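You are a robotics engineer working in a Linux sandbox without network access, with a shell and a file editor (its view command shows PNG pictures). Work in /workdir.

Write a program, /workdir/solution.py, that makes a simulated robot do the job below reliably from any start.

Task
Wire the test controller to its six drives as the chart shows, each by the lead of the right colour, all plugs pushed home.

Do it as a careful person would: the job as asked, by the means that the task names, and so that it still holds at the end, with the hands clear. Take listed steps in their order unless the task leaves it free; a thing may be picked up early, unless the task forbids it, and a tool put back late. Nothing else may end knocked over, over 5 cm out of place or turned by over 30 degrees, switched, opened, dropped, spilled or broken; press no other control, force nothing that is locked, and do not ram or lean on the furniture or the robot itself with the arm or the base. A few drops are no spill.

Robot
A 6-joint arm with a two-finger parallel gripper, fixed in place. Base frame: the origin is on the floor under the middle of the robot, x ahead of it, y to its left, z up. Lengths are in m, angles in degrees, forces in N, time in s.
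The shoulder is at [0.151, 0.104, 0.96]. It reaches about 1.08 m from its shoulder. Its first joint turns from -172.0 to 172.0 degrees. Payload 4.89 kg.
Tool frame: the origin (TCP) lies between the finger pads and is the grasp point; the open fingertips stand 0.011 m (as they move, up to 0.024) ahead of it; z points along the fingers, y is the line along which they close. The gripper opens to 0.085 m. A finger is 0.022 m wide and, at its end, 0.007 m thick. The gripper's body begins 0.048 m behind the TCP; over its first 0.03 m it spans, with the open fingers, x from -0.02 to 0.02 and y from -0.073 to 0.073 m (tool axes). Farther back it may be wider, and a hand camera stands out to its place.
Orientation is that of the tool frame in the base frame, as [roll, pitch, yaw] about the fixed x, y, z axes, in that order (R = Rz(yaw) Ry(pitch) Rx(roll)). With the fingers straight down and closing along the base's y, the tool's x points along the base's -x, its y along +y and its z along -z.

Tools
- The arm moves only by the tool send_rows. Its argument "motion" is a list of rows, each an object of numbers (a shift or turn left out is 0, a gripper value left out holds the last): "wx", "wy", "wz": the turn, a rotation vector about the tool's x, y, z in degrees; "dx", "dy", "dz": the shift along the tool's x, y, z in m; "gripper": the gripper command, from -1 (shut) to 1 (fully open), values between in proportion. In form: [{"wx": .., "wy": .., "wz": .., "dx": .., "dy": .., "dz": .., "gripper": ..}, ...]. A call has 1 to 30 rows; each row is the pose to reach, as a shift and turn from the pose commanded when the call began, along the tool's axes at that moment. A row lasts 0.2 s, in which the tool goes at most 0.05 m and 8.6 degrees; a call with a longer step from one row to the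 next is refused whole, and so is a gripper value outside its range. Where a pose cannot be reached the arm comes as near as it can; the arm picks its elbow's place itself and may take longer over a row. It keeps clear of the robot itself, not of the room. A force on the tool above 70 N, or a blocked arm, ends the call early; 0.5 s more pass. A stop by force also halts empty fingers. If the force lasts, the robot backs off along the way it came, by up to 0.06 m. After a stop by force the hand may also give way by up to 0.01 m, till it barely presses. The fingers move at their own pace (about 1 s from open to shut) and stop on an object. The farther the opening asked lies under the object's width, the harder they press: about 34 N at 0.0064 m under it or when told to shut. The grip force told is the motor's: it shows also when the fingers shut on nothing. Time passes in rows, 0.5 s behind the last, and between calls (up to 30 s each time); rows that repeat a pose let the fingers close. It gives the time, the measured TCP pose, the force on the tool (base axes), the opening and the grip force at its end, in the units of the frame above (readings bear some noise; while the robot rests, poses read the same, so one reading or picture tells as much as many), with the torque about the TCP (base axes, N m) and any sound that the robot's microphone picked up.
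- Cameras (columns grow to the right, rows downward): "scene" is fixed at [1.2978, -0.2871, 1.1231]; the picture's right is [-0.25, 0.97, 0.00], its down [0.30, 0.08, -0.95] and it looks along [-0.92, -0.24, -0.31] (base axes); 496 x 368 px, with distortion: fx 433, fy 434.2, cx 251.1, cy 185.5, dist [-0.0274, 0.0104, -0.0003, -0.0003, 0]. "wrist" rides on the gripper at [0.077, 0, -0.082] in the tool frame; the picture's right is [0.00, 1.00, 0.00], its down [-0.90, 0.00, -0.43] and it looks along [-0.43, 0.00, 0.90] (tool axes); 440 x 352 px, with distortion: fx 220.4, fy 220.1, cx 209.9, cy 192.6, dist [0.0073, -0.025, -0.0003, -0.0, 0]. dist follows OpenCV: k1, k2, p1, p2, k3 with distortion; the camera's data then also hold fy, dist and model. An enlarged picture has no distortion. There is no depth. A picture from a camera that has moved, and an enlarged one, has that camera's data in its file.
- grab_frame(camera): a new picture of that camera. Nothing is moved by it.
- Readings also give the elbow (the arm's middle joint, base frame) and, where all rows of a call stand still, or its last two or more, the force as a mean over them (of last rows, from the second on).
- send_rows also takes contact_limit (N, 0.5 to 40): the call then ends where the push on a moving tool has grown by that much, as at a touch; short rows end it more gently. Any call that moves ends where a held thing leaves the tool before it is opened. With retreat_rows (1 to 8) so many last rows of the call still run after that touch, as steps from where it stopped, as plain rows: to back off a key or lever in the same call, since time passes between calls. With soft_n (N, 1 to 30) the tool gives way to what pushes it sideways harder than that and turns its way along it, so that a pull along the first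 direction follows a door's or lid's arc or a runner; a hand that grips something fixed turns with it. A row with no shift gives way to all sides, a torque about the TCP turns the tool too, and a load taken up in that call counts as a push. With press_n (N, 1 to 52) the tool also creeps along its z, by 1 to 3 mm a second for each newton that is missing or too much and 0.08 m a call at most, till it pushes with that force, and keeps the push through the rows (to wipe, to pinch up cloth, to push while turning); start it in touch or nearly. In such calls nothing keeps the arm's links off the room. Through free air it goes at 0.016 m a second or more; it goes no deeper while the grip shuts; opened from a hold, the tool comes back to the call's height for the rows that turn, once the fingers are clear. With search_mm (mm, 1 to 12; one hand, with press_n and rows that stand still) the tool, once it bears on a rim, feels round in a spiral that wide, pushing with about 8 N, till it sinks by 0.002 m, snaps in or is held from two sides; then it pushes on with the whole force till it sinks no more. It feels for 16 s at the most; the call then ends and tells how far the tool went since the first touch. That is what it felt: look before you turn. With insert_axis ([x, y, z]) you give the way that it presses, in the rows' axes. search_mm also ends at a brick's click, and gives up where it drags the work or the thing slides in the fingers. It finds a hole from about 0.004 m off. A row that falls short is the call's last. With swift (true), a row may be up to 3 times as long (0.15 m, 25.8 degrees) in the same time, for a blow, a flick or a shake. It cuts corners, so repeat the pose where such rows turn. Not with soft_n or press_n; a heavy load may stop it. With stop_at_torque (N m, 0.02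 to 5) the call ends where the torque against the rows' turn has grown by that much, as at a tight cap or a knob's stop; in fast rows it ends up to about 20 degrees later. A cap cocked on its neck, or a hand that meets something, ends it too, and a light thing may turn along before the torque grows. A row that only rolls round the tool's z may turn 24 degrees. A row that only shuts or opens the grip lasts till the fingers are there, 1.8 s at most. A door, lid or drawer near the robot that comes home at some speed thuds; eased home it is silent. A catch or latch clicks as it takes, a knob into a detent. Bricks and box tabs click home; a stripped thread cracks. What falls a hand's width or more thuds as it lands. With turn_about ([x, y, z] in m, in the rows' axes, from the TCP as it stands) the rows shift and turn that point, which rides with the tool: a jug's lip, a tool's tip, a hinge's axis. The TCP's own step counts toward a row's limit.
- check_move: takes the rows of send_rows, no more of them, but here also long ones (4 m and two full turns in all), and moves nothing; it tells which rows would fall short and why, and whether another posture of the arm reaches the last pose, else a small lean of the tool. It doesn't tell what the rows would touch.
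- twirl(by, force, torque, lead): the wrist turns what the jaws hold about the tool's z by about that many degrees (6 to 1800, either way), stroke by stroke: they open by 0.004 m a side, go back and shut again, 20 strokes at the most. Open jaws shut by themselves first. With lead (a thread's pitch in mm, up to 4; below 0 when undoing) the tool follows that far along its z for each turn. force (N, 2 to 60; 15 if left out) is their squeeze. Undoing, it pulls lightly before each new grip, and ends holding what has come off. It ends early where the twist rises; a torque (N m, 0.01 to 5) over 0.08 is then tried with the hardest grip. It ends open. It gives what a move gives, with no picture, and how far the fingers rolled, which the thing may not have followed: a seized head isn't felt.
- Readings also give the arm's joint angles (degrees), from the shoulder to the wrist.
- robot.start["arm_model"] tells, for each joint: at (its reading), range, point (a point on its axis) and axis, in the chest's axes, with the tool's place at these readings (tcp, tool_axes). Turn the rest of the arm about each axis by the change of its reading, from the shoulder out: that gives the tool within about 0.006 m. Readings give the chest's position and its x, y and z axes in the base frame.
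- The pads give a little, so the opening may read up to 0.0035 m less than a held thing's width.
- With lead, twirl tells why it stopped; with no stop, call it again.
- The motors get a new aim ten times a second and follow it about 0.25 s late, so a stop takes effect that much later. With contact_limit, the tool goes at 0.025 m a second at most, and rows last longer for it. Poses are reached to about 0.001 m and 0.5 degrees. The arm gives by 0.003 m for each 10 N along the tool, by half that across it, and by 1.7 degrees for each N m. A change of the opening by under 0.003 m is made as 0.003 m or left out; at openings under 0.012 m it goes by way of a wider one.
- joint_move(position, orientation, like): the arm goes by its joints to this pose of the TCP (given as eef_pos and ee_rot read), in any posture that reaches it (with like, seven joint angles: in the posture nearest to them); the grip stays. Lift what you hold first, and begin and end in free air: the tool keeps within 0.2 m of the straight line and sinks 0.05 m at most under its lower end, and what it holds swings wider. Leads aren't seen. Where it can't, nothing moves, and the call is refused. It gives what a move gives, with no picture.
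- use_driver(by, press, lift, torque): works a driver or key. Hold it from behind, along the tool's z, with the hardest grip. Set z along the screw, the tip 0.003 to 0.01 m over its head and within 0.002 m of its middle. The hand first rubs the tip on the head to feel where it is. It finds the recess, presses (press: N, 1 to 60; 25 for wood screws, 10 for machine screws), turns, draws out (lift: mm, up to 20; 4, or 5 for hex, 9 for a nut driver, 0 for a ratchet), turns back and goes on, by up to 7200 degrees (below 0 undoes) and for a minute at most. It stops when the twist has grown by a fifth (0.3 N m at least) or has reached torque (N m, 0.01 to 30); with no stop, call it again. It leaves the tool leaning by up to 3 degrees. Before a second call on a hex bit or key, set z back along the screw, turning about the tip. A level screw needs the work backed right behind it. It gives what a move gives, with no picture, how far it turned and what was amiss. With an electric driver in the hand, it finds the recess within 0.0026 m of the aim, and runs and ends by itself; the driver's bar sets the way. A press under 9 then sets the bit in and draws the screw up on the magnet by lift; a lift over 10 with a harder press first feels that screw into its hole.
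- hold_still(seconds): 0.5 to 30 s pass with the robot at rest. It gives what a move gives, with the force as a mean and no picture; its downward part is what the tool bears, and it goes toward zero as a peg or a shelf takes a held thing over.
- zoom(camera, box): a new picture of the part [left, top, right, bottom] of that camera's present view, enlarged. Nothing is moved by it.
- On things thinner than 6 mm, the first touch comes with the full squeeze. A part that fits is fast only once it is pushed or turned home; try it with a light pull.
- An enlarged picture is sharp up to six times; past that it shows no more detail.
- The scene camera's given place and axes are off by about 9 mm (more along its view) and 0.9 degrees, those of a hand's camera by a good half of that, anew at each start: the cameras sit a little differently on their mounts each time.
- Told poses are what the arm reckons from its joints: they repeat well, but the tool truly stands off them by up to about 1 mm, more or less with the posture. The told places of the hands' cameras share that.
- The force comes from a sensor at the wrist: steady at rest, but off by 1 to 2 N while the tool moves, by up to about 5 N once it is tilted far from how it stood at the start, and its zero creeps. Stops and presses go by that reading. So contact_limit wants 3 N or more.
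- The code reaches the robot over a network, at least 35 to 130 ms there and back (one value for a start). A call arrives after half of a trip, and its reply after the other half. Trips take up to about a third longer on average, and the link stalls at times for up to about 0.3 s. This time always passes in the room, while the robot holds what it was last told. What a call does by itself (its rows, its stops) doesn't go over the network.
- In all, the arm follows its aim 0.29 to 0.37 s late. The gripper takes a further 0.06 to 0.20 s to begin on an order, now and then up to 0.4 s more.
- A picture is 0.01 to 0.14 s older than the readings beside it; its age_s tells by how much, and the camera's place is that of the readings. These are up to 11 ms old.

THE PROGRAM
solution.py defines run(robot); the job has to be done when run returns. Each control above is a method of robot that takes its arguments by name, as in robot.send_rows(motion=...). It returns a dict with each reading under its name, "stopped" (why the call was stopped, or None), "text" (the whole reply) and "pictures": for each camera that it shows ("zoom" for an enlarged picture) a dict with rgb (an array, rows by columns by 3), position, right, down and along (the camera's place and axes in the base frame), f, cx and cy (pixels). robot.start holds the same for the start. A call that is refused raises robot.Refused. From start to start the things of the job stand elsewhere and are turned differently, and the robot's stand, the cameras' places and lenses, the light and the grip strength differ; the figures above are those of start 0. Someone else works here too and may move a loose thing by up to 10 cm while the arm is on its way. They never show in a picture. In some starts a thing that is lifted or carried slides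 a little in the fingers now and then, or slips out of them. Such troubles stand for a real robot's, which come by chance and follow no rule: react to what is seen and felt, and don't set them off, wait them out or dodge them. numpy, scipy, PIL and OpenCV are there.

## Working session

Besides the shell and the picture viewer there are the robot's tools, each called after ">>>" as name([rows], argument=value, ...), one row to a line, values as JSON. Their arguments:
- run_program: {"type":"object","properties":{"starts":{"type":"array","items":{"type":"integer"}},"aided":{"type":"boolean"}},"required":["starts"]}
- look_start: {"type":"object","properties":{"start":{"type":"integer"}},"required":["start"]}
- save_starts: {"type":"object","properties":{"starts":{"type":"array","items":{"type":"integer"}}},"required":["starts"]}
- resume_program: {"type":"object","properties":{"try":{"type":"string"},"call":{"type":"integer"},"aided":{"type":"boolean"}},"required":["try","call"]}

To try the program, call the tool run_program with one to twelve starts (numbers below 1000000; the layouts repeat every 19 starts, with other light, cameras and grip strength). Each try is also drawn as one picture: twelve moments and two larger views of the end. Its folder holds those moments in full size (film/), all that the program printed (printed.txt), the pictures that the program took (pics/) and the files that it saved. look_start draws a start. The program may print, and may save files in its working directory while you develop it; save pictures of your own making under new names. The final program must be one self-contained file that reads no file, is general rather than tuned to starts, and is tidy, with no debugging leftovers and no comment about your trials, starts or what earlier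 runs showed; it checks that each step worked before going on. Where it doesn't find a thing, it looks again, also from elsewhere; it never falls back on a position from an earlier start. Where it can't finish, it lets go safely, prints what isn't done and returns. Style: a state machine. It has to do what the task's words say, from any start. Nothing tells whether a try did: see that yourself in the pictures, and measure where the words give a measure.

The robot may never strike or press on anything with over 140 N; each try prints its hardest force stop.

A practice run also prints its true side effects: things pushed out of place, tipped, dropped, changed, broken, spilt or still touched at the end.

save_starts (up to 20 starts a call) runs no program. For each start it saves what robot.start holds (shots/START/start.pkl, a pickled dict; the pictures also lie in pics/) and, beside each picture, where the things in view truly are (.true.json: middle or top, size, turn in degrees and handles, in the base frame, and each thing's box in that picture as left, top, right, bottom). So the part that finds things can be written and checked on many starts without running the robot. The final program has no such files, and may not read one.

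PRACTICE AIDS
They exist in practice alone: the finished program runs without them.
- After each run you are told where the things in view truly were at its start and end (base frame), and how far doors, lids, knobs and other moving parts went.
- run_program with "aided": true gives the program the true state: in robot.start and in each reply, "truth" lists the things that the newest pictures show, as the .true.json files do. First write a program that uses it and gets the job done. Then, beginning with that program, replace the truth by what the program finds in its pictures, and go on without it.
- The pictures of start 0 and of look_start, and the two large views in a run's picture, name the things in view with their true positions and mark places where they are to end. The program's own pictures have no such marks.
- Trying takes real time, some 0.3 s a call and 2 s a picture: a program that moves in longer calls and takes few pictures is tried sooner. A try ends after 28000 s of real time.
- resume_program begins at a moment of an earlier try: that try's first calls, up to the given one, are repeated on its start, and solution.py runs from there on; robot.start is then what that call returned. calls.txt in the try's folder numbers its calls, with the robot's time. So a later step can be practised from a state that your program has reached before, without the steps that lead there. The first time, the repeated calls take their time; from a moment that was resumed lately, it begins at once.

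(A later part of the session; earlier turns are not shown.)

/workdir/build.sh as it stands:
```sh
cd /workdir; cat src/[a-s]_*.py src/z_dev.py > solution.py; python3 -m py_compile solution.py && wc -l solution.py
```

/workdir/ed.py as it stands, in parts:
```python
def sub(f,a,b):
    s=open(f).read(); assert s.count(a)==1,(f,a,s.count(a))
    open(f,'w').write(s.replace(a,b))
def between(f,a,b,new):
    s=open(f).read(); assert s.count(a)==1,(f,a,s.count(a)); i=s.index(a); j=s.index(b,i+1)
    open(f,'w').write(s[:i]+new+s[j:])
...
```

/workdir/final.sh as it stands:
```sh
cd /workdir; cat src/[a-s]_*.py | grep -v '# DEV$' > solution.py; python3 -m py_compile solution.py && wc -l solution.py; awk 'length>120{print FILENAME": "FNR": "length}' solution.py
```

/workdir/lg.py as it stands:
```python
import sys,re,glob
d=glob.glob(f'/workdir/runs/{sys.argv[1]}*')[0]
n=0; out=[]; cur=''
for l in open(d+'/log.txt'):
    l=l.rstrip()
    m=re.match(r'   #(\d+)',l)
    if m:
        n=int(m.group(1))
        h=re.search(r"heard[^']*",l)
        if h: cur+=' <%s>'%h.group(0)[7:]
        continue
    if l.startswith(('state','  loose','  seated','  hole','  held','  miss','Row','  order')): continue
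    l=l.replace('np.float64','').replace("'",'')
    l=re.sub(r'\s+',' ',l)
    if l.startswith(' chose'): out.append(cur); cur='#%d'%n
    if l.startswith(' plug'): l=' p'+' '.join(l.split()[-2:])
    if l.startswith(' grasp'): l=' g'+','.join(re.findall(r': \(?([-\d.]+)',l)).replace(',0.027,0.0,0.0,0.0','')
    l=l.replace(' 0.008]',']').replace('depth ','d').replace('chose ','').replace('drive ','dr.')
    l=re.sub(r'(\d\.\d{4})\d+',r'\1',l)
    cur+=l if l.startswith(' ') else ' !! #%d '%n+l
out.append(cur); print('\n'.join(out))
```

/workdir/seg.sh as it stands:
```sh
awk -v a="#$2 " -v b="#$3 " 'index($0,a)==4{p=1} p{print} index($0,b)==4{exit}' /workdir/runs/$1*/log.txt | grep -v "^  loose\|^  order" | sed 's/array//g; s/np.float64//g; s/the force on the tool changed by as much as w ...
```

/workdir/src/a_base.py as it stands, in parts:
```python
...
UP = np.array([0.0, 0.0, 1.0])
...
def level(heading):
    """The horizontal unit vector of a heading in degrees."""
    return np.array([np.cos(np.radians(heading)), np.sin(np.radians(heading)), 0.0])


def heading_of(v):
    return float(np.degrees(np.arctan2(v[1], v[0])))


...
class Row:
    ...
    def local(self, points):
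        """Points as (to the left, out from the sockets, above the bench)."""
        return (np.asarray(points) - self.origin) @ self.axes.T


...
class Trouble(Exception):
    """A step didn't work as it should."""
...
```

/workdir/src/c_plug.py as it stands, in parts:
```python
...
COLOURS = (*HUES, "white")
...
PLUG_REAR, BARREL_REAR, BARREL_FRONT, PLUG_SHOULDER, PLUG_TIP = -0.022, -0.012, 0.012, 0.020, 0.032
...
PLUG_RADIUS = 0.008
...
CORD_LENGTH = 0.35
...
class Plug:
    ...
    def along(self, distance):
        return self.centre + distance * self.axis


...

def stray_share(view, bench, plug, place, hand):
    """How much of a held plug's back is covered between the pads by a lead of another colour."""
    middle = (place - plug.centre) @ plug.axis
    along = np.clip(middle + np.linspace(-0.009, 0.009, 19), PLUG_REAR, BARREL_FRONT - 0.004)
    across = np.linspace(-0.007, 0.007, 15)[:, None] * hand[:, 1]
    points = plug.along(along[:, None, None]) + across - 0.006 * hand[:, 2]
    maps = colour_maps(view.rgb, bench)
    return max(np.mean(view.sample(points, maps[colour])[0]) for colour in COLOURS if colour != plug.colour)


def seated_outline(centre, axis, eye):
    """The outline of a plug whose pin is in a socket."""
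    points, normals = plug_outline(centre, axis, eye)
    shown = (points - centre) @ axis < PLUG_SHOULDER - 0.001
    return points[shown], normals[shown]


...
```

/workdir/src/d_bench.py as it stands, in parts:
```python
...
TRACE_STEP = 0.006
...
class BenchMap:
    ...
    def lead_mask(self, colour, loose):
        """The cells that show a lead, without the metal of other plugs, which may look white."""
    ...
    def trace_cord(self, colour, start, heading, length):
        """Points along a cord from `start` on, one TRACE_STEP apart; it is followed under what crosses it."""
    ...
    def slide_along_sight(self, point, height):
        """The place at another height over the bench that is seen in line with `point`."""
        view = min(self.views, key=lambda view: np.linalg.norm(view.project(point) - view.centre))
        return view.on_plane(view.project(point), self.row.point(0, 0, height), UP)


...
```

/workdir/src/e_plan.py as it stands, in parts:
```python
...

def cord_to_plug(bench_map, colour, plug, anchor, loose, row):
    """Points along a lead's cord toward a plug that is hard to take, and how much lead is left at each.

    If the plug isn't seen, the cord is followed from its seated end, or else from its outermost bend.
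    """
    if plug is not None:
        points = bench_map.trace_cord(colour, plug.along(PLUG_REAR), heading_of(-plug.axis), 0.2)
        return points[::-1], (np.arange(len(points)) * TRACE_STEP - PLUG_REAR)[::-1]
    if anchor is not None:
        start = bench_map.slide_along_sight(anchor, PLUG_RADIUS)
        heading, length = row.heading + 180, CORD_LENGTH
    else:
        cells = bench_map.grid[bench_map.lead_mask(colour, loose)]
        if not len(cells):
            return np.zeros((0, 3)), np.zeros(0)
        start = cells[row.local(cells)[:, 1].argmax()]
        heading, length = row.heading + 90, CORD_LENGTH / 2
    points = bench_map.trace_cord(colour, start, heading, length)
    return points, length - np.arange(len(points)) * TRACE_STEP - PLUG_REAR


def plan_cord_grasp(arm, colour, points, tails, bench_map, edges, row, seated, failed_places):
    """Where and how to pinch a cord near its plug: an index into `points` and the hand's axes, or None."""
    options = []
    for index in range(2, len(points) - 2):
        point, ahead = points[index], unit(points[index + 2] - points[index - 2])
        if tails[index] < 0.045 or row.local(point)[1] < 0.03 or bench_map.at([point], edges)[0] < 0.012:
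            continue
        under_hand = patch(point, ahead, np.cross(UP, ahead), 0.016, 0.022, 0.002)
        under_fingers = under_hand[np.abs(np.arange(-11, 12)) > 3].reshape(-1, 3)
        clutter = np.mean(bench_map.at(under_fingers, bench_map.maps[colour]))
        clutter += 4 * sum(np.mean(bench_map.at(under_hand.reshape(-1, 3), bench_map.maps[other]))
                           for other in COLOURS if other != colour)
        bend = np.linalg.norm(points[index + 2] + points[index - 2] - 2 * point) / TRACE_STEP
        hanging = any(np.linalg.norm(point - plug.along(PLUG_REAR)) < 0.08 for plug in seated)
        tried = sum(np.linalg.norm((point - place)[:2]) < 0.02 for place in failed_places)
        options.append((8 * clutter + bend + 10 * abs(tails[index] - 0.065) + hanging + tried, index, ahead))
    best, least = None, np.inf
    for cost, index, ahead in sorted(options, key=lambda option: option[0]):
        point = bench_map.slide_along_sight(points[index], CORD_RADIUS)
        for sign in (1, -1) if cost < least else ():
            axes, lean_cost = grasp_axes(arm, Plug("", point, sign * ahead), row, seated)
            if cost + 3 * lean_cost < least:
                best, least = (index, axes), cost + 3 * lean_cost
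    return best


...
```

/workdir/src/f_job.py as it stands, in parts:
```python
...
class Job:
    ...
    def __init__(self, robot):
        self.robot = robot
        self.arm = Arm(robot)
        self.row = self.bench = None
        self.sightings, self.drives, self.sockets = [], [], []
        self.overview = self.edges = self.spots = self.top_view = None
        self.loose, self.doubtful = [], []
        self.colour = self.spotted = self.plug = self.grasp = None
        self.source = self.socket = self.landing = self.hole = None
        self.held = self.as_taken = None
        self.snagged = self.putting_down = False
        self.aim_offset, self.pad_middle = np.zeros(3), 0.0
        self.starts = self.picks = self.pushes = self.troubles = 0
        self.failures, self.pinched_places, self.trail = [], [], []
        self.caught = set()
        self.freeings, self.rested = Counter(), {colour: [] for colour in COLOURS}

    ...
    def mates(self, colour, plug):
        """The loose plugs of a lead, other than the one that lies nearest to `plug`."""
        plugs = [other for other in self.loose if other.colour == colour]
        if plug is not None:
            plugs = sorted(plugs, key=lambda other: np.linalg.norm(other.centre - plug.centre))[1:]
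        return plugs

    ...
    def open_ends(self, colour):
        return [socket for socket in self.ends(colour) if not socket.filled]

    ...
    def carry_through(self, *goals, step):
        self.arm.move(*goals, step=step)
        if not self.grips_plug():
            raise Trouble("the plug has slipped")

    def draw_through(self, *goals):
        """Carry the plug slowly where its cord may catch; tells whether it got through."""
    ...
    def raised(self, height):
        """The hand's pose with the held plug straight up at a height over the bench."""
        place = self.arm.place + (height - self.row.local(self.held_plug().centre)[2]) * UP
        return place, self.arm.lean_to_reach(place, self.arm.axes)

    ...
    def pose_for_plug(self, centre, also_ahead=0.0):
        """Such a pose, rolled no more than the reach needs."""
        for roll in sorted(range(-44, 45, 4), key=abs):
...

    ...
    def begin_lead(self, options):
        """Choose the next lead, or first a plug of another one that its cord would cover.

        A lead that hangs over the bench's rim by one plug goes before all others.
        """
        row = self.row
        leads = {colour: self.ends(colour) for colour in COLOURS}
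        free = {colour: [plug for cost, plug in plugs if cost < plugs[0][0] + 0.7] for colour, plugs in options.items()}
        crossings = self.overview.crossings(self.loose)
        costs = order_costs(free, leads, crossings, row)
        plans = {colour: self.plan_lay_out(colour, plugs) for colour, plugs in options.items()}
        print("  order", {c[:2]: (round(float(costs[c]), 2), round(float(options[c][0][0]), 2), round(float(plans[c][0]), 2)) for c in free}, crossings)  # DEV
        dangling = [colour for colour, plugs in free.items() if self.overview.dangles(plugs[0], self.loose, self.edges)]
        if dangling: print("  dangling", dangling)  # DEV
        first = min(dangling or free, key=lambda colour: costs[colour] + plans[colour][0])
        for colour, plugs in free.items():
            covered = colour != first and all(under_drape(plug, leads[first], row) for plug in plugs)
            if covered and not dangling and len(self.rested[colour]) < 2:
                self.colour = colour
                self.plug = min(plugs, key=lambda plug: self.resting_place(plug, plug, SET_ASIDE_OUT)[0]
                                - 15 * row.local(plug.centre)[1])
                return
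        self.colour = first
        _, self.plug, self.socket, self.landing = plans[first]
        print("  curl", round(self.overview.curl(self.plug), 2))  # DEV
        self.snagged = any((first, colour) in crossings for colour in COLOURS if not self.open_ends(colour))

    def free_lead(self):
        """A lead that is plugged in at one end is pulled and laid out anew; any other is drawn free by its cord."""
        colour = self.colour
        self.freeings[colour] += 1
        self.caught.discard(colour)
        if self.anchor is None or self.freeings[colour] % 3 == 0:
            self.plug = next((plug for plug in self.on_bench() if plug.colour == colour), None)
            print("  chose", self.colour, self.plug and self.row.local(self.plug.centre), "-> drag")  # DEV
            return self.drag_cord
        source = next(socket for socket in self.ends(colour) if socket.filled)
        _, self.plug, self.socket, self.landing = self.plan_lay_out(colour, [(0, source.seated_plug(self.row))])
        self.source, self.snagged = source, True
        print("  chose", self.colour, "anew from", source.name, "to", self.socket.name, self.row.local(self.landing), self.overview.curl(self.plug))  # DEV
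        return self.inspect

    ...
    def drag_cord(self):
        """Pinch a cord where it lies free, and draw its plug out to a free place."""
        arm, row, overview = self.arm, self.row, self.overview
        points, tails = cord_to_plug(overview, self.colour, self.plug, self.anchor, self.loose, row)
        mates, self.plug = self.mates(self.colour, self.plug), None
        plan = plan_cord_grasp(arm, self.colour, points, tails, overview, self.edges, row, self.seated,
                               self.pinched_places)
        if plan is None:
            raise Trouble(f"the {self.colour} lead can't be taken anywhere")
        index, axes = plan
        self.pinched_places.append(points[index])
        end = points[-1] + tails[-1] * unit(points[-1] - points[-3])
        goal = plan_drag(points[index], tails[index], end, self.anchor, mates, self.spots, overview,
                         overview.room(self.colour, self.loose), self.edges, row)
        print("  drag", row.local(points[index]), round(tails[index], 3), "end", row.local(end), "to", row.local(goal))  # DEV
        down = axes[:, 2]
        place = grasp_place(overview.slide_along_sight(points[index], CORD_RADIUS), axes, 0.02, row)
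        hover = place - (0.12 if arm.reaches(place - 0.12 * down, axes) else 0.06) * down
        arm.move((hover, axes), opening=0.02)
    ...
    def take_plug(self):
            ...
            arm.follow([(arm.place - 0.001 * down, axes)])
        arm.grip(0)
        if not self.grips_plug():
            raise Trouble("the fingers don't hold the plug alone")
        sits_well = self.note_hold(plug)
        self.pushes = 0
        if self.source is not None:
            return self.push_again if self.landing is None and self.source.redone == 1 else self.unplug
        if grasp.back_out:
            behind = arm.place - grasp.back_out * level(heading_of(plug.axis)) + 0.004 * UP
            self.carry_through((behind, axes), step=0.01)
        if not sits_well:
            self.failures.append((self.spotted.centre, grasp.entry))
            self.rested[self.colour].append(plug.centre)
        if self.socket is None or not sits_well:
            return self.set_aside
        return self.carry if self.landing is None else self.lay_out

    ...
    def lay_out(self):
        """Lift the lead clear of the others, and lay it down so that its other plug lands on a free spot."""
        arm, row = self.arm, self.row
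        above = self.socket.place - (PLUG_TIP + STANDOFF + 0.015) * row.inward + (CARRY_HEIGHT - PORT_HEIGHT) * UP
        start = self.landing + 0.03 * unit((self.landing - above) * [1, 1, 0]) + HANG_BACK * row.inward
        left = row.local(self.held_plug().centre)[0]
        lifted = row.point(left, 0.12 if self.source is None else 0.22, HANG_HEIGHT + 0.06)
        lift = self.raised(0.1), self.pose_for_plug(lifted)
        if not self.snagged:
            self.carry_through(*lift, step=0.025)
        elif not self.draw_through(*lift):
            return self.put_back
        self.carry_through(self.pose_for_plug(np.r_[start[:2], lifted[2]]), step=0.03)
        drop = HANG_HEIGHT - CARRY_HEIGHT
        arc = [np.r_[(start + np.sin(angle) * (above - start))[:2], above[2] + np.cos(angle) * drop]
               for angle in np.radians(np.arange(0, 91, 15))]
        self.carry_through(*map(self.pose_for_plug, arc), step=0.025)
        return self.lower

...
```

```bash
cd /workdir && cat ed.py && cat > e1.py <<'EOF'
from ed import *
sub(F,'''        lift = self.raised(0.1), self.pose_for_plug(lifted)
        if not self.snagged:
            self.carry_through(*lift, step=0.025)
        elif not self.draw_through(*lift):
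            return self.put_back
''','''        if not self.draw_through(self.raised(0.1), self.pose_for_plug(lifted)):
            return self.put_back
''')
sub(F,'''        self.snagged = self.putting_down = False
''','''        self.putting_down = False
''')
sub(F,'''        self.snagged = any((first, colour) in crossings for colour in COLOURS if not self.open_ends(colour))
''','')
sub(F,'''        self.source, self.snagged = source, True
''','''        self.source = source
''')
sub(F,'''        if grasp.back_out:
            behind = arm.place - grasp.back_out * level(heading_of(plug.axis)) + 0.004 * UP
            self.carry_through((behind, axes), step=0.01)
''','''        behind = arm.place - grasp.back_out * level(heading_of(plug.axis)) + 0.004 * UP
        if grasp.back_out and not self.draw_through((behind, axes)):
            return self.put_back
''')
sub(F,'''        points, tails = cord_to_plug(overview, self.colour, self.plug, self.anchor, self.loose, row)
        mates, self.plug = self.mates(self.colour, self.plug), None
        plan = plan_cord_grasp(arm, self.colour, points, tails, overview, self.edges, row, self.seated,
                               self.pinched_places)
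        if plan is None:
            raise Trouble(f"the {self.colour} lead can't be taken anywhere")
        index, axes = plan
''','''        mates = self.mates(self.colour, self.plug)
        for points, tails in cord_traces(overview, self.colour, self.plug, self.anchor, self.loose, row):
            plan = plan_cord_grasp(arm, self.colour, points, tails, overview, self.edges, row, self.seated,
                                   self.pinched_places)
            if plan is not None:
                break
        else:
            raise Trouble(f"the {self.colour} lead can't be taken anywhere")
        index, axes = plan
''')
between(E,'def cord_to_plug(','def plan_cord_grasp(','''def cord_traces(bench_map, colour, plug, anchor, loose, row):
    """Ways to follow a lead's cord toward a plug that is hard to take: its points, and how much lead is left at each.

    First it is followed from the plug, if that is seen; then from its seated end, or else from its outermost bend.
    """
    if plug is not None:
        points = bench_map.trace_cord(colour, plug.along(PLUG_REAR), heading_of(-plug.axis), 0.2)
        yield points[::-1], (np.arange(len(points)) * TRACE_STEP - PLUG_REAR)[::-1]
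    if anchor is not None:
        starts = [(bench_map.slide_along_sight(anchor, PLUG_RADIUS), 180, CORD_LENGTH)]
    else:
        cells = bench_map.grid[bench_map.lead_mask(colour, loose)]
        bends = cells[np.argsort(row.local(cells)[:, 1])[-1:]]
        starts = [(bend, side, CORD_LENGTH / 2) for bend in bends for side in (90, -90)]
    for start, side, length in starts:
        points = bench_map.trace_cord(colour, start, row.heading + side, length)
        yield points, length - np.arange(len(points)) * TRACE_STEP - PLUG_REAR


''')
between(C,'def stray_share(','def seated_outline(','')
EOF
python3 e1.py && grep -n "snagged\|cord_to_plug\|stray_share" src/*.py; grep -n "def between" -A8 ed.py; sed -n '/^def cord_traces/,/^def plan_cord_grasp/p' src/e_plan.py; bash final.sh; bash build.sh; python3 lg.py 022_start714 | grep -n "!!\|drag\|caught\|trapped\|standing\|backed\|pop\|anew\|hooked\|unclear\|dangling" | cut -c1-250
```

```text
def sub(f,a,b):
    s=open(f).read(); assert s.count(a)==1,(f,a,s.count(a))
    open(f,'w').write(s.replace(a,b))
def between(f,a,b,new):
    s=open(f).read(); assert s.count(a)==1,(f,a,s.count(a)); i=s.index(a); j=s.index(b,i+1)
    open(f,'w').write(s[:i]+new+s[j:])
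A='src/a_base.py'; B='src/b_row.py'; C='src/c_plug.py'; D='src/d_bench.py'; E='src/e_plan.py'; F='src/f_job.py'
4:def between(f,a,b,new):
5-    s=open(f).read(); assert s.count(a)==1,(f,a,s.count(a)); i=s.index(a); j=s.index(b,i+1)
6-    open(f,'w').write(s[:i]+new+s[j:])
7-A='src/a_base.py'; B='src/b_row.py'; C='src/c_plug.py'; D='src/d_bench.py'; E='src/e_plan.py'; F='src/f_job.py'
def cord_traces(bench_map, colour, plug, anchor, loose, row):
    """Ways to follow a lead's cord toward a plug that is hard to take: its points, and how much lead is left at each.

    First it is followed from the plug, if that is seen; then from its seated end, or else from its outermost bend.
    """
    if plug is not None:
        points = bench_map.trace_cord(colour, plug.along(PLUG_REAR), heading_of(-plug.axis), 0.2)
        yield points[::-1], (np.arange(len(points)) * TRACE_STEP - PLUG_REAR)[::-1]
    if anchor is not None:
        starts = [(bench_map.slide_along_sight(anchor, PLUG_RADIUS), 180, CORD_LENGTH)]
    else:
        cells = bench_map.grid[bench_map.lead_mask(colour, loose)]
        bends = cells[np.argsort(row.local(cells)[:, 1])[-1:]]
        starts = [(bend, side, CORD_LENGTH / 2) for bend in bends for side in (90, -90)]
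    for start, side, length in starts:
        points = bench_map.trace_cord(colour, start, row.heading + side, length)
        yield points, length - np.arange(len(points)) * TRACE_STEP - PLUG_REAR


def plan_cord_grasp(arm, colour, points, tails, bench_map, edges, row, seated, failed_places):
1950 solution.py
2023 solution.py
6:#100 purple [-0.119 0.184] -> D p0.85 0.98 g2.68,0.027,-0.028,-0.008,0.0 p0.88 0.91 !! #109 take_plug: the fingers dont hold the plug alone
7:#114 purple [-0.111 0.186] -> D p0.84 0.99 g2.754,0.027,-0.044,-0.008,0.0 p0.9 0.94 !! #123 take_plug: the fingers dont hold the plug alone
8:#128 purple [-0.101 0.189] -> D p0.89 0.97 g2.273,0.027,-0.024,-0.008,0.0 p0.9 0.91 !! #137 take_plug: the fingers dont hold the plug alone
9:#142 purple [-0.093 0.191] -> D p0.81 0.98 g2.653,0.027,-0.04,-0.008,0.0 p0.84 0.87 !! #151 take_plug: the fingers dont hold the plug alone
20:#392 red standing out at the dr.for port A [-0.2 1.1 -0.2 0.3 -0.1 0.1 -0.1 0.1 -0.2 0.1 0.2 -0.1] p0.75 1.0 g0.0 p0.73 0.72 !! #426 filled 12 home 12 picks 18 troubles 4 t 732.7
```

```bash
cd /workdir && python3 lg.py 022_start714 | cut -c1-220 | sed -n 1,14p; bash seg.sh 022_start714 98 125 160; cat hv.py
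```

```text
 drives [0.3709, 0.2856, 0.2006] drives [-0.2002, -0.2852, -0.37] chart [red, orange, green, purple, yellow, white] [0 3 1 4 2 5]
#19 green [-0.191 0.104] -> aside p0.86 0.99 g0.0 p0.88 0.96 aside [-0.17 0.2] curl 1.0
#35 white [-0.082 0.115] -> dr.F [-0.05 0.11] p0.85 0.95 g0.0 p0.91 0.97 touch 0.0014 d0.0081 <snap> d0.0124
#58 white [-0.156 0.104] -> F p0.87 0.98 g0.0 p0.89 0.94 d0.0074 <snap> d0.0117 curl 1.0
#78 purple [0.312 0.075] -> dr.D [-0.01 0.19] p0.84 0.97 g0.0 p0.9 0.97 d0.0078 <snap> d0.0121
#100 purple [-0.119 0.184] -> D p0.85 0.98 g2.68,0.027,-0.028,-0.008,0.0 p0.88 0.91 !! #109 take_plug: the fingers dont hold the plug alone
#114 purple [-0.111 0.186] -> D p0.84 0.99 g2.754,0.027,-0.044,-0.008,0.0 p0.9 0.94 !! #123 take_plug: the fingers dont hold the plug alone
#128 purple [-0.101 0.189] -> D p0.89 0.97 g2.273,0.027,-0.024,-0.008,0.0 p0.9 0.91 !! #137 take_plug: the fingers dont hold the plug alone
#142 purple [-0.093 0.191] -> D p0.81 0.98 g2.653,0.027,-0.04,-0.008,0.0 p0.84 0.87 !! #151 take_plug: the fingers dont hold the plug alone
#156 purple [-0.084 0.198] -> D p0.85 0.99 g2.067,0.027,-0.02,-0.008,0.0 p0.87 0.88 touch -0.0019 d0.0066 <snap> d0.0115 curl 1.0
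#179 red [0.173 0.05] -> A [0.28 0.22] p0.88 0.99 g0.0 p0.93 0.98 slid [-0.6 0.1 -0.1] -2 d0.0082 <snap> d0.0123
#201 red [0.419 0.178] -> dr.A p0.93 1.0 g0.0 p0.9 0.95 d0.0059 <snap> d0.0103
#221 yellow [0.1 0.094] -> aside p0.82 0.88 g2.426,0.022,-0.032,-0.008,0.0 p0.83 0.94 touch -0.0041 aside [0.13 0.2] curl 1.0
#240 yellow [0.075 0.136] -> E [0.21 0.2] p0.84 1.0 g0.0 p0.89 0.96 d0.0075 <snap> d0.0122
   #98 t=177.5 send n=12  p=[0.3296, -0.4977, 1.1704] r=[-180.0, -7.4, 89.9] F=[-0.5, 0.4, 0.1] gap=0.0265  
   #99 zoom
   #100 zoom
state choose
  chose purple [-0.119  0.184  0.008] -> D 
state inspect
   #101 t=182.2 send n=13  p=[0.2873, -0.4512, 0.8619] r=[180.0, 0.1, 170.3] F=[0.1, 0.2, 0.1] gap=0.0265  
   #102 zoom
  plug [-0.1178  0.185   0.0082] [ 0.9926 -0.1213 -0.0067] 0.85 0.98
  grasp {'cost': (2.68), 'opening': (0.027), 'entry': (-0.028), 'hold': (-0.008), 'back_out': (0.0)} [ 0.  0. -1.]
state take_plug
   #103 t=184.3 send n=5  p=[0.184, -0.4325, 0.816] r=[-179.9, -0.1, 172.9] F=[0.1, -0.1, -0.1] gap=0.0265  
   #104 zoom
  plug [-0.1178  0.1852  0.0075] [ 0.9926 -0.1206 -0.0138] 0.88 0.91
   #105 t=185.8 send n=4  p=[0.1844, -0.4324, 0.7859] r=[-179.9, -0.1, 172.9] F=[-0.2, 0.2, 0.0] gap=0.0265  
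   #106 t=187.5 send n=5 {'contact_limit': 5} p=[0.1841, -0.4325, 0.7695] r=[-179.9, -0.1, 172.9] F=[0.1, 0.2, 0.3] gap=0.0265  
   #107 t=189.4 send n=6 {'contact_limit': 6} p=[0.204, -0.4342, 0.7698] r=[179.6, 0.0, 173.4] F=[-0.5, 0.2, 0.2] gap=0.0265  
   #108 t=190.7 send n=3 {'contact_limit': 4} p=[0.2034, -0.4353, 0.7655] r=[-179.7, 0.3, 172.9] F=[0.0, -0.2, 0.0] gap=0.0265  
   #109 t=196.3 send n=1  p=[0.2036, -0.4352, 0.7654] r=[-179.7, 0.3, 172.9] F=[0.37, 0.0, 0.21] gap=0.0181  
take_plug: the fingers don't hold the plug alone
state recover
state let_go
   #110 t=198.0 send n=1  p=[0.2035, -0.4352, 0.7654] r=[-179.7, 0.3, 172.9] F=[0.0, -0.18, 0.19] gap=0.0259  
   #111 t=201.5 send n=7 {'contact_limit': 6} p=[0.2038, -0.4346, 0.8348] r=[-179.7, 0.3, 172.9] F=[-0.2, 0.2, -0.5] gap=0.0259  
state survey
   #112 t=204.7 send n=13  p=[0.3311, -0.4984, 1.1699] r=[-179.8, -7.1, 90.2] F=[-0.4, 0.5, 0.0] gap=0.0259  
   #113 zoom
   #114 zoom
state choose
  chose purple [-0.111  0.186  0.008] -> D 
state inspect
   #115 t=209.7 send n=14  p=[0.2959, -0.4339, 0.8621] r=[-179.9, 0.1, 179.9] F=[0.5, 0.1, 0.2] gap=0.0259  
   #116 zoom
  plug [-0.1095  0.1874  0.0086] [ 0.9992  0.0345 -0.0177] 0.84 0.99
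  grasp {'cost': (2.754), 'opening': (0.027), 'entry': (-0.044), 'hold': (-0.008), 'back_out': (0.0)} [ 0.  0. -1.]
state take_plug
   #117 t=211.7 send n=5  p=[0.1902, -0.4351, 0.8168] r=[179.9, -0.1, -178.2] F=[0.1, 0.1, 0.3] gap=0.0259  
   #118 zoom
  plug [-0.1096  0.1874  0.0077] [ 0.9989  0.0346 -0.0322] 0.9 0.94
   #119 t=213.3 send n=4  p=[0.176, -0.4348, 0.7862] r=[179.8, -0.1, -178.2] F=[0.3, -0.3, 0.2] gap=0.0259  
   #120 t=215.0 send n=5 {'contact_limit': 5} p=[0.1763, -0.4352, 0.7697] r=[-179.9, 0.3, -177.7] F=[0.3, -0.3, 0.1] gap=0.0259  
   #121 t=217.4 send n=9 {'contact_limit': 6} p=[0.2123, -0.4337, 0.7692] r=[-179.9, 0.2, -178.2] F=[-0.5, -0.2, 0.4] gap=0.0259  
   #122 t=218.5 send n=2 {'contact_limit': 4} p=[0.2121, -0.434, 0.7649] r=[179.8, -0.2, -178.2] F=[-0.2, -0.3, 0.0] gap=0.0259  
   #123 t=224.2 send n=1  p=[0.2121, -0.434, 0.765] r=[179.8, -0.2, -178.2] F=[0.07, -0.14, -0.06] gap=0.0181  
take_plug: the fingers don't hold the plug alone
state recover
state let_go
   #124 t=225.2 send n=1  p=[0.2121, -0.4339, 0.765] r=[179.8, -0.2, -177.7] F=[0.07, -0.06, 0.02] gap=0.0259  
   #125 t=228.7 send n=7 {'contact_limit': 6} p=[0.2124, -0.4343, 0.8352] r=[179.8, -0.2, -177.7] F=[0.4, 0.0, -0.2] gap=0.0259  
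from ov import *
ims=[];names=[]
for a in sys.argv[1:]:
    run,ids=a.split(':'); r=load(run)
    for i in map(int,ids.split(',')): ims.append(pic(r,i)['rgb'][::-1,::-1]); names.append(f'{run} {i}')
show(ims,3,1.1,names)
```

```bash
cd /workdir && python3 hv.py 022_start714:102,116,130,144,158,160
```

```text
(no output)
```

View /workdir/tmp/v.png

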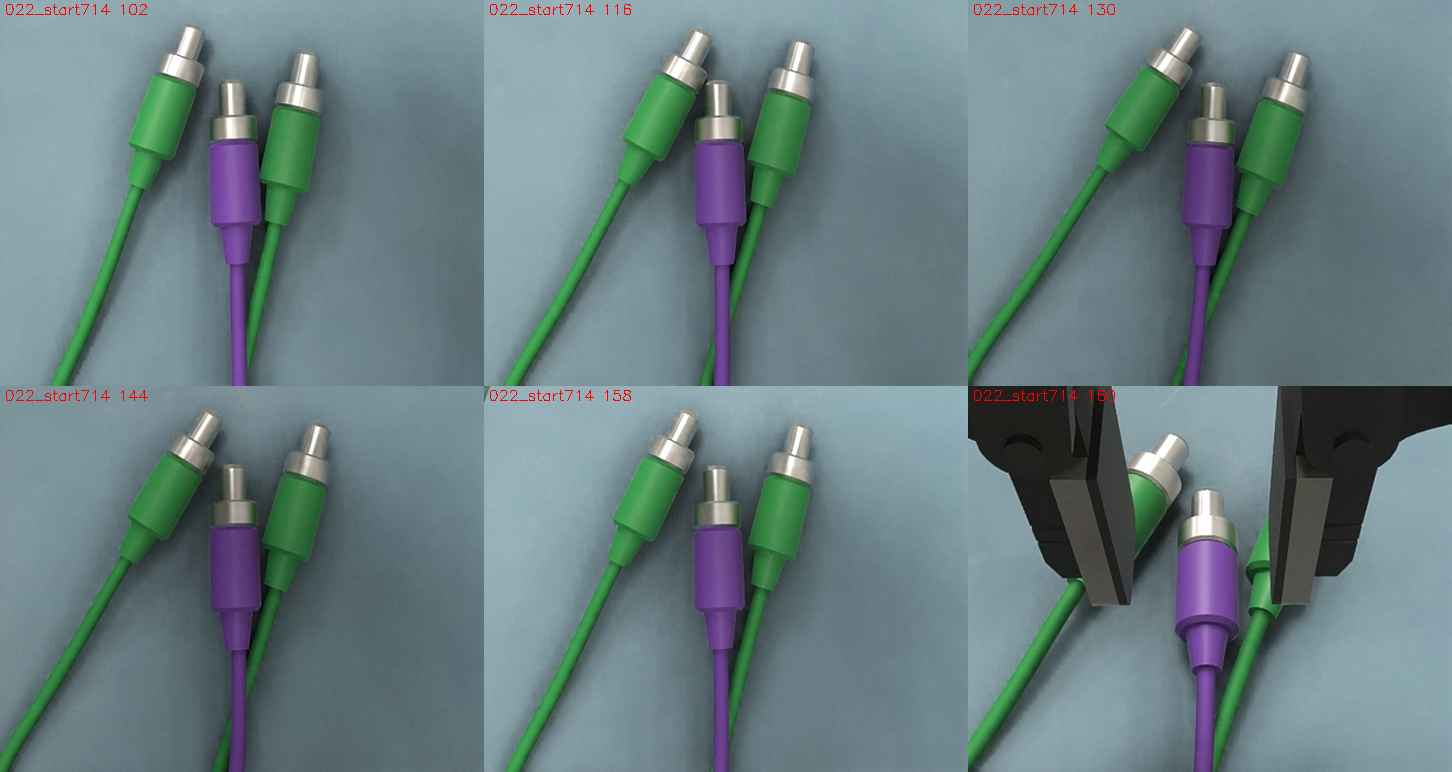

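```bash
cd /workdir && python3 lg.py 022_start720 | cut -c1-260 | sed -n 1,24p; cat mkres.py; cat src/z_dev.py
```

```text
 drives [0.37, 0.2849, 0.1998] drives [-0.1995, -0.2845, -0.3693] chart [red, orange, green, purple, yellow, white] [0 3 1 4 2 5]
#19 green [-0.188 0.085] -> aside p0.77 0.98 g0.0 p0.86 0.95 aside [-0.2 0.2] curl 1.0
#34 white [-0.035 0.071] -> dr.F [-0.11 0.21] p0.88 0.99 g0.826,0.022,0.016,0.0,0.0 p0.89 0.93 touch 0.0 d0.0082 <snap> d0.0125
#59 white [-0.145 0.203] -> F p0.88 0.95 g0.0 p0.92 0.93 touch 0.0005 d0.0025 <snap> searched, d0.0128 d0.0128 curl -1.0
#81 yellow [0.053 0.115] -> dr.E [-0.09 0.19] p0.83 0.99 g0.0 p0.88 0.97 d0.0079 <snap> d0.0127
#103 yellow [-0.07 0.164] -> E p0.82 0.99 g0.0 p0.9 0.94 touch 0.0004 d0.007 <snap> d0.0114
#124 green [-0.194 0.177] -> aside p0.84 0.99 g0.343,0.022,-0.004,0.0,0.0 p0.87 0.95 touch 0.0001 aside [-0.16 0.2] curl 1.0
#143 purple [0.248 0.092] -> dr.D [0. 0.19] p0.88 0.93 g0.0 p0.89 0.95 d0.0086 <snap> d0.0129
#165 purple [-0.066 0.124] -> D p0.78 0.96 g0.0 p0.86 0.83 d0.0095 <snap> d0.0134 curl -1.0
#185 red [0.213 0.142] -> dr.A [0.1 0.19] p0.76 0.97 g0.0 p0.85 0.98 d0.008 <snap> d0.0125
#207 red [0.151 0.172] -> A p0.88 0.99 g0.0 p0.92 0.93 d0.0076 <snap> d0.0116 curl -1.0
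#227 green [-0.108 0.155] -> dr.C [0.01 0.2] p0.8 0.96 g0.717,0.022,-0.012,-0.008,0.0 p0.82 0.94 touch 0.0 d0.0077 <snap> d0.0122
#252 green [0.056 0.163] -> C p0.83 0.99 g0.0 p0.84 0.93 d0.008 <snap> d0.0122 curl 0.25
#272 orange [-0.302 0.123] -> dr.B [0.07 0.21] p0.81 0.98 g2.141,0.022,-0.016,-0.008,0.0 p0.83 0.88 touch -0.0037 <pop, pop> !! #283 lay_out: a move fell short (stopped in row 11: the force on the tool passed its limit at 87 N (the readings are from after the 
#300 orange [-0.218 0.169] -> B [-0.2 0.22] p0.89 0.99 g0.0 p0.92 0.91 d0.0077 <snap> d0.012
#322 orange [-0.134 0.174] -> dr.B p0.86 0.99 g0.0 p0.91 0.95 d0.0068 d0.0076 <snap> d0.0104 curl 0.04
#343 white [-0.138 0.014] -> dr.F [-0.1 0.21] p0.63 0.86 !! #345 inspect: there is no way to take the plug curl 0.04
#349 white [-0.137 0.015] -> dr.F [-0.1 0.21] p0.74 0.86 !! #351 inspect: there is no way to take the plug
#355 white [-0.138 0.014] -> drag !! #355 drag_cord: the white lead cant be taken anywhere
#359 white [-0.138 0.014] -> drag !! #359 drag_cord: the white lead cant be taken anywhere curl 0.08
#363 white [-0.138 0.014] -> dr.F [-0.1 0.21] p0.74 0.86 !! #365 inspect: there is no way to take the plug
#369 white [-0.138 0.014] -> drag !! #369 drag_cord: the white lead cant be taken anywhere
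#373 white [-0.138 0.014] -> drag !! #373 drag_cord: the white lead cant be taken anywhere curl 0.08
#377 white [-0.138 0.014] -> dr.F [-0.1 0.21] p0.68 0.86 !! #379 inspect: there is no way to take the plug
"""mkres.py RUN 'python code run before'  -> solution.py that resumes RUN at a survey"""
from ov import *
import base64
run=sys.argv[1]; r=load(run); row,fix=calib(run)
st=dict(r[0][2]); st['pictures']={'wrist':dict(st['pictures']['wrist'],rgb=None)}; shape=r[0][2]['pictures']['wrist']['rgb'].shape
v=pic(r,surveys(run)[0][0])['rgb']; bench=bench_colour(v,None)
blob=base64.b64encode(pickle.dumps((st,shape,row.origin.tolist(),row.heading,fix.tolist(),bench.tolist()),2)).decode()
extra=sys.argv[2] if len(sys.argv)>2 else 'job.run(job.survey)'
src=''.join(open(f).read() for f in SRC)
src+=f'''
def run(robot):
    import pickle, base64
    st,shape,o,h,fix,bench=pickle.loads(base64.b64decode({blob!r}))
    st['pictures']['wrist']['rgb']=np.zeros(shape,np.uint8)
    now=robot.start; robot.start=st
    job=Job(robot); arm=job.arm
    arm.rest(); arm.fix=np.array(fix); row=job.row=Row(np.array(o),h); job.bench=np.array(bench); job.spots=spots_on_bench(arm,row)
    print(job.row, arm.fix, 0.0)
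    for name,off,colour,left in zip("ABCDEF",PORT_OFFSETS,("red","orange","green","purple","yellow","white"),(0.37,-0.2,0.285,-0.285,0.2,-0.37)):
        job.sockets+=[Socket("port "+name,row.point(off,0,PORT_HEIGHT),colour),Socket("the drive for port "+name,row.point(left,0,PORT_HEIGHT),colour)]
'''+''.join('    '+l+'\n' for l in extra.split('\n'))
open('solution.py','w').write(src+open('src/z_dev.py').read())


# dev harness
import pickle, time, traceback, builtins
_log = open('log.txt', 'w') if __name__ != 'offline' else None
def print(*a):
    if _log: builtins.print(*a, file=_log, flush=True)
    else: builtins.print(*a)
np.set_printoptions(precision=4, suppress=True, linewidth=200)
class _Rec:
    def __init__(s, robot):
        s._r = robot; s.start = robot.start; s.Refused = robot.Refused; s._n = 0
        s._f = open('rec.pkl', 'wb'); pickle.dump(dict(robot.start), s._f)
    def __getattr__(s, name):
        fn = getattr(s._r, name)
        def call(**kw):
            s._n += 1
            try:
                r = fn(**kw)
            except s.Refused as e:
                print('   #%d %s REFUSED %s' % (s._n, name, e)); pickle.dump((name, kw, str(e)), s._f); raise
            pickle.dump((name, kw, dict(r)), s._f); s._f.flush()
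            if 'eef_pos' in r:
                extra = [l for l in r['text'].split('\n') if l.startswith(('heard', 'the tool went'))]
                print('   #%d t=%.1f %s n=%d %s p=%s r=%s F=%s gap=%s %s %s' % (s._n, r['t'], name[:4], len(kw.get('motion', [])), {k: v for k, v in kw.items() if k not in ('motion', 'insert_axis')} or '', r['eef_pos'], r['ee_rot'], r.get('mean force', r['ft_force']), r['finger_gap'], (r['stopped'] or '')[:70], extra or ''))
            else:
                print('   #%d %s' % (s._n, name))
            return r
        return call
_run = run
def run(robot):
    t0 = time.time()
    try:
        _run(_Rec(robot))
    except Exception:
        print(traceback.format_exc()); builtins.print(traceback.format_exc()[-600:])
    _log.close()
    builtins.print('real', int(time.time() - t0), 's;', open('log.txt').read().strip().split('\n')[-1][:300])
```

```bash
cd /workdir && bash seg.sh 022_start720 262 274 140; python3 mkres.py 022_start720 "for s in job.sockets: s.filled = s.colour != 'orange'
job.run(job.survey)"; tail -60 solution.py | head -22 | cut -c1-150
```

```text
   #262 t=488.1 send n=4  p=[0.4025, -0.5188, 0.8517] r=[-179.6, -0.1, 90.2] F=[0.0, 0.4, -0.7] gap=0.0161  
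   #263 t=491.2 send n=6 {'contact_limit': 4.5} p=[0.4038, -0.5194, 0.7928] r=[179.7, 0.0, 90.1] F=[0.1, -0.1, 0.1] gap=0.0161  
state line_up
   #264 zoom
  held (([0.0002, 0.0009, 0.0172]), ([-1.    ,  0.    ,  0.0017])) 0.95 was (([0.0002, 0.0007, 0.0172]), ([-1.    ,  0.    ,  0.0017])) seen
  hole [0.0003 0.     0.0004]
state enter
   #265 t=492.7 send n=3  p=[0.4026, -0.5327, 0.7924] r=[-179.8, 0.2, 90.1] F=[-0.2, 0.3, -0.3] gap=0.0161  
  miss [ 0.0007 -0.0035 -0.    ]
   #266 t=495.2 send n=13 {'contact_limit': 12} p=[0.4034, -0.5442, 0.7922] r=[-179.9, 0.1, 90.1] F=[-0.1, 1.2, 0.0] gap=0.0161 row 9: LIMIT
  depth 0.008
state push_home
   #267 t=497.3 send n=11 {'contact_limit': 18} p=[0.4032, -0.5485, 0.7923] r=[180.0, -0.1, 90.1] F=[-0.7, 2.0, -0.5] gap=0.0161 row 8: LIMI
  depth 0.0122
state let_go
   #268 t=498.4 send n=1  p=[0.4033, -0.5488, 0.7925] r=[180.0, -0.1, 90.1] F=[-0.35, 0.5, -0.18] gap=0.026  
   #269 t=502.0 send n=7 {'contact_limit': 6} p=[0.4034, -0.5484, 0.8632] r=[180.0, -0.1, 90.1] F=[0.1, -0.1, 0.1] gap=0.026  
state survey
   #270 t=504.7 send n=10  p=[0.3804, -0.4423, 1.1676] r=[179.9, -6.5, 90.0] F=[-0.2, 0.0, -0.2] gap=0.026  
   #271 zoom
   #272 zoom
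state choose
  curl 0.25
  chose orange [-0.302  0.123  0.008] -> dr.B [0.07  0.21  0.008]
state inspect
   #273 t=508.9 send n=12  p=[0.0818, -0.4415, 0.8614] r=[-179.5, 0.0, 30.0] F=[-0.2, -0.2, 0.4] gap=0.026  
   #274 zoom
                print(f"Not done: the {socket.colour} lead isn't plugged into {socket.name}.")
            elif not socket.seen_home:
                print(f"Not sure: the {socket.colour} plug in {socket.name} wasn't seen to be home.")
        print("filled", sum(s.filled for s in self.sockets), "home", sum(s.seen_home for s in self.sockets), "picks", self.picks, "troubles", self.tro


def run(robot):
    job = Job(robot)
    job.run(job.find_controller)

def run(robot):
    import pickle, base64
    st,shape,o,h,fix,bench=pickle.loads(base64.b64decode('gAIofXEAKFgHAAAAc3RvcHBlZHEBTlgEAAAAdGV4dHECWFsBAAB0OiAwLjAKZWVmX3BvczogWzAuMjc5LCAtMC40MjY0
    st['pictures']['wrist']['rgb']=np.zeros(shape,np.uint8)
    now=robot.start; robot.start=st
    job=Job(robot); arm=job.arm
    arm.rest(); arm.fix=np.array(fix); row=job.row=Row(np.array(o),h); job.bench=np.array(bench); job.spots=spots_on_bench(arm,row)
    print(job.row, arm.fix, 0.0)
    for name,off,colour,left in zip("ABCDEF",PORT_OFFSETS,("red","orange","green","purple","yellow","white"),(0.37,-0.2,0.285,-0.285,0.2,-0.37)):
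        job.sockets+=[Socket("port "+name,row.point(off,0,PORT_HEIGHT),colour),Socket("the drive for port "+name,row.point(left,0,PORT_HEIGHT),colour)
    for s in job.sockets: s.filled = s.colour != 'orange'
    job.run(job.survey)
```

>>> resume_program(try="022_start720", call=269)

```text
start 720: the program ran to its end; ended at 713 s after 130 calls; force stops 0; side effects: none; picture: runs/023_start720/film.png
truly, at the start (base frame, m): red lead middle [0.516, -0.34, 0.743]; red plug middle [0.576, -0.437, 0.748], turned -161.0 degrees; red plug middle [0.527, -0.453, 0.748], turned -161.0 degrees; green lead middle [0.174, -0.38, 0.746]; green plug middle [0.238, -0.476, 0.748], turned -158.0 degrees; green plug middle [0.194, -0.489, 0.748], turned -157.0 degrees; yellow lead middle [0.369, -0.362, 0.743]; yellow plug middle [0.435, -0.457, 0.748], turned -156.0 degrees; yellow plug middle [0.39, -0.471, 0.748], turned -157.0 degrees; orange lead middle [0.091, -0.354, 0.746]; orange plug middle [0.063, -0.461, 0.748], turned 152.0 degrees; orange plug middle [0.014, -0.44, 0.748], turned 153.0 degrees; purple lead middle [0.604, -0.369, 0.743]; purple plug middle [0.675, -0.458, 0.748], turned -155.0 degrees; purple plug middle [0.627, -0.48, 0.748], turned -155.0 degrees; white lead middle [0.327, -0.404, 0.749]
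truly, at the end (base frame, m): red lead middle [0.622, -0.471, 0.758]; red plug middle [0.75, -0.555, 0.776], turned -180.0 degrees; red plug middle [0.493, -0.555, 0.776], turned 180.0 degrees; green lead middle [0.534, -0.472, 0.76]; green plug middle [0.665, -0.555, 0.776], turned -180.0 degrees; green plug middle [0.403, -0.555, 0.776], turned 180.0 degrees; yellow lead middle [0.447, -0.476, 0.758]; yellow plug middle [0.58, -0.555, 0.776], turned -180.0 degrees; yellow plug middle [0.313, -0.555, 0.776], turned 180.0 degrees; orange lead middle [0.313, -0.474, 0.765]; orange plug middle [0.448, -0.555, 0.776], turned 180.0 degrees; orange plug middle [0.18, -0.555, 0.776], turned 180.0 degrees; purple lead middle [0.227, -0.473, 0.761]; purple plug middle [0.357, -0.555, 0.776], turned -180.0 degrees; purple plug middle [0.095, -0.555, 0.776], turned 179.0 degrees; white lead middle [0.139, -0.47, 0.763]
real 375 s; filled 12 home 12 picks 4 troubles 0 t 713.2
```

```bash
cd /workdir && python3 lg.py 023_start720 | cut -c1-300; bash seg.sh 023_start720 8 24 190; bash build.sh
```

```text
 curl 0.25
#4 orange [-0.302 0.123] -> dr.B [0.07 0.21] p0.79 0.99 g2.025,0.022,-0.016,-0.008,0.0 p0.85 0.91 touch -0.0035 caught
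#22 orange [-0.342 0.15] -> drag drag [-0.279 0.1924 0.008 ] 0.076 end [-0.341 0.1484 0.008 ] to [-0.24 0.23] gap 0.0035 curl 1.0
#34 orange [-0.308 0.188] -> dr.B [0.07 0.21] p0.83 1.0 g0.1 p0.86 0.9 touch 0.0003 d0.0075 <snap> d0.012
#57 orange [0.018 0.184] -> B p0.89 0.99 g0.0 p0.93 0.95 touch 0.0004 d0.0093 <snap> d0.0134
#96 white standing out at the dr.for port F [ 0. -0.1 0.2 -0.1 -0.1 0. -0. -0.2 -0. 0.1 0.2 0.9] p0.75 1.0 g0.5 p0.75 0.79 !! #130 filled 12 home 12 picks 4 troubles 0 t 713.2
   #8 zoom
  plug [-0.2988  0.1251  0.0094] [-0.9038 -0.4274 -0.0234] 0.85 0.91
   #9 t=513.9 send n=3  p=[0.0958, -0.4375, 0.7851] r=[179.7, -0.1, 25.7] F=[-0.5, -0.2, 0.4] gap=0.022  
   #10 t=515.6 send n=5 {'contact_limit': 5} p=[0.0964, -0.4362, 0.769] r=[-179.8, 0.2, 25.4] F=[0.5, -0.4, 1.7] gap=0.022  
   #11 t=516.7 send n=2 {'contact_limit': 6} p=[0.0903, -0.4391, 0.7687] r=[179.8, -0.3, 25.3] F=[0.7, -0.1, 1.2] gap=0.022  
   #12 t=517.9 send n=2 {'contact_limit': 4} p=[0.0898, -0.4394, 0.7683] r=[179.9, -0.3, 25.4] F=[0.2, 0.2, 1.9] gap=0.022 row 2: LIMIT 
  touch -0.0035
   #13 t=518.8 send n=1  p=[0.0899, -0.4392, 0.7695] r=[179.9, 0.4, 25.9] F=[0.4, 0.1, 0.5] gap=0.022  
   #14 t=520.4 send n=1  p=[0.0899, -0.4394, 0.77] r=[179.8, 0.4, 25.9] F=[0.25, -0.36, 2.21] gap=0.0156  
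   #15 zoom
  held (([-0.0133,  0.0007,  0.0208]), ([-0.9999,  0.    , -0.0131])) 0.84 was (([-0.0081,  0.    ,  0.0214]), ([-0.9995, -0.    ,  0.0304])) seen [-0.0133  0.0007  0.0208] [-0.9999  0.0048 
state lay_out
   #16 t=525.4 send n=21 {'contact_limit': 7} p=[0.0897, -0.4409, 0.8573] r=[179.8, 0.5, 25.9] F=[-2.2, -3.4, -2.9] gap=0.0156 row 6: LIMIT 
state put_back
  caught
   #17 t=527.4 send n=6  p=[0.0919, -0.4369, 0.772] r=[179.9, 0.4, 25.9] F=[-0.2, -0.5, -0.1] gap=0.0156  
state let_go
   #18 t=528.9 send n=1  p=[0.0919, -0.4369, 0.772] r=[179.9, 0.4, 25.9] F=[0.01, -0.33, 0.0] gap=0.0264  
   #19 t=532.4 send n=7 {'contact_limit': 6} p=[0.092, -0.4364, 0.8423] r=[179.9, 0.4, 25.9] F=[-0.5, -0.2, -0.3] gap=0.0264  
state survey
   #20 t=535.6 send n=12  p=[0.3812, -0.4455, 1.1692] r=[-179.9, -7.2, 89.9] F=[-0.7, -0.1, 0.2] gap=0.0264  
   #21 zoom
   #22 zoom
state choose
state free_lead
  chose orange [-0.342  0.15   0.008] -> drag
state drag_cord
  drag [-0.279   0.1924  0.008 ] 0.076 end [-0.341   0.1484  0.008 ] to [-0.24   0.23   0.008]
   #23 t=539.6 send n=12  p=[0.0983, -0.3771, 0.8835] r=[-179.8, 0.0, 38.7] F=[0.1, -0.1, -0.1] gap=0.0205  
   #24 t=541.5 send n=6  p=[0.0995, -0.3762, 0.7844] r=[179.7, 0.1, 38.8] F=[0.0, -0.2, 0.5] gap=0.0205  
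2023 solution.py
```

View /workdir/runs/023_start720/film.png

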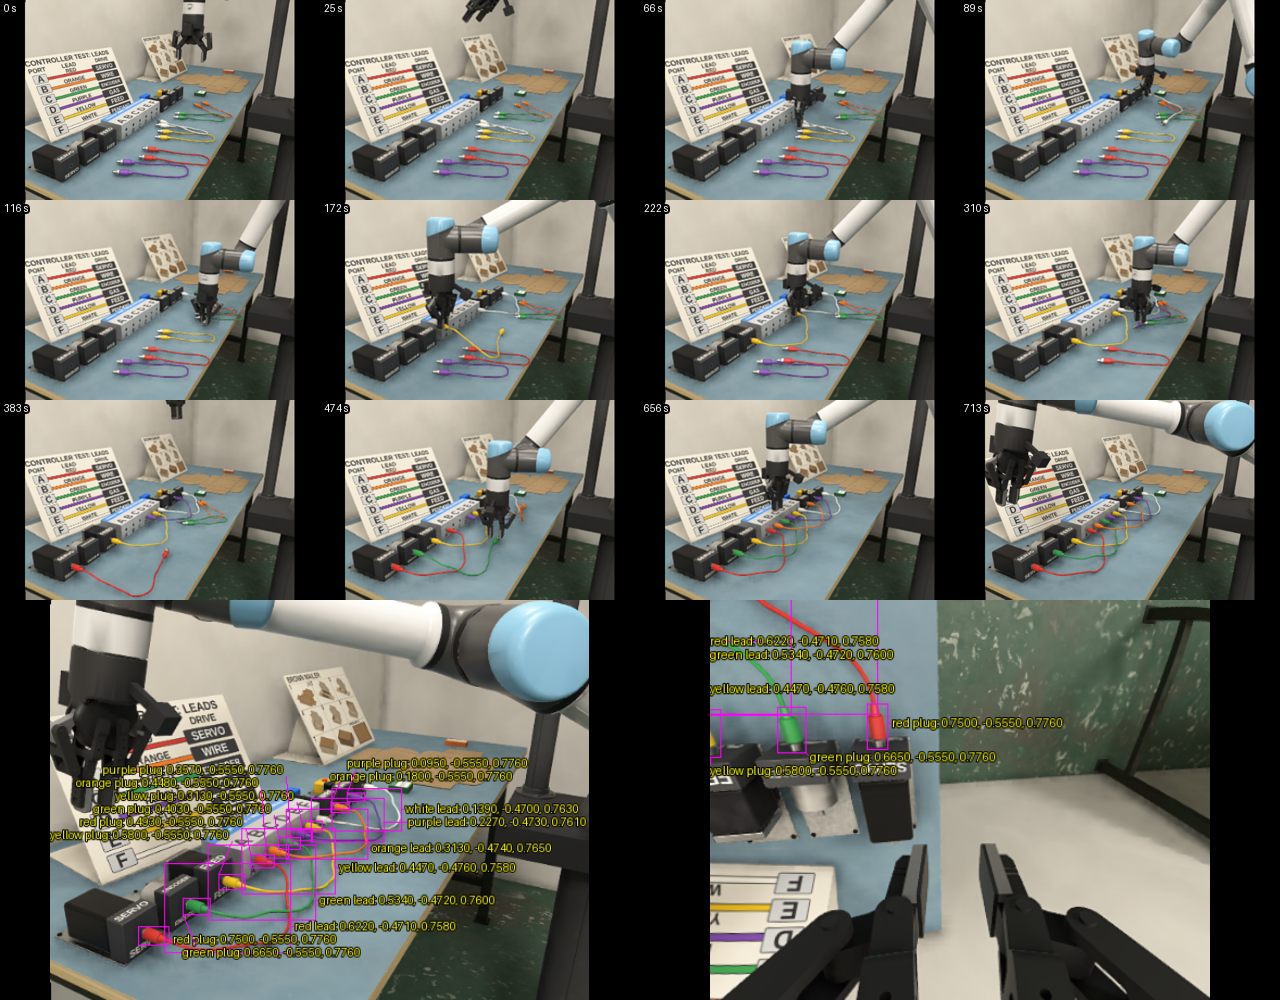

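```bash
cd /workdir && mkdir -p bak/v22 && cp src/*.py bak/v22/ && bash build.sh
```

```text
2023 solution.py
```

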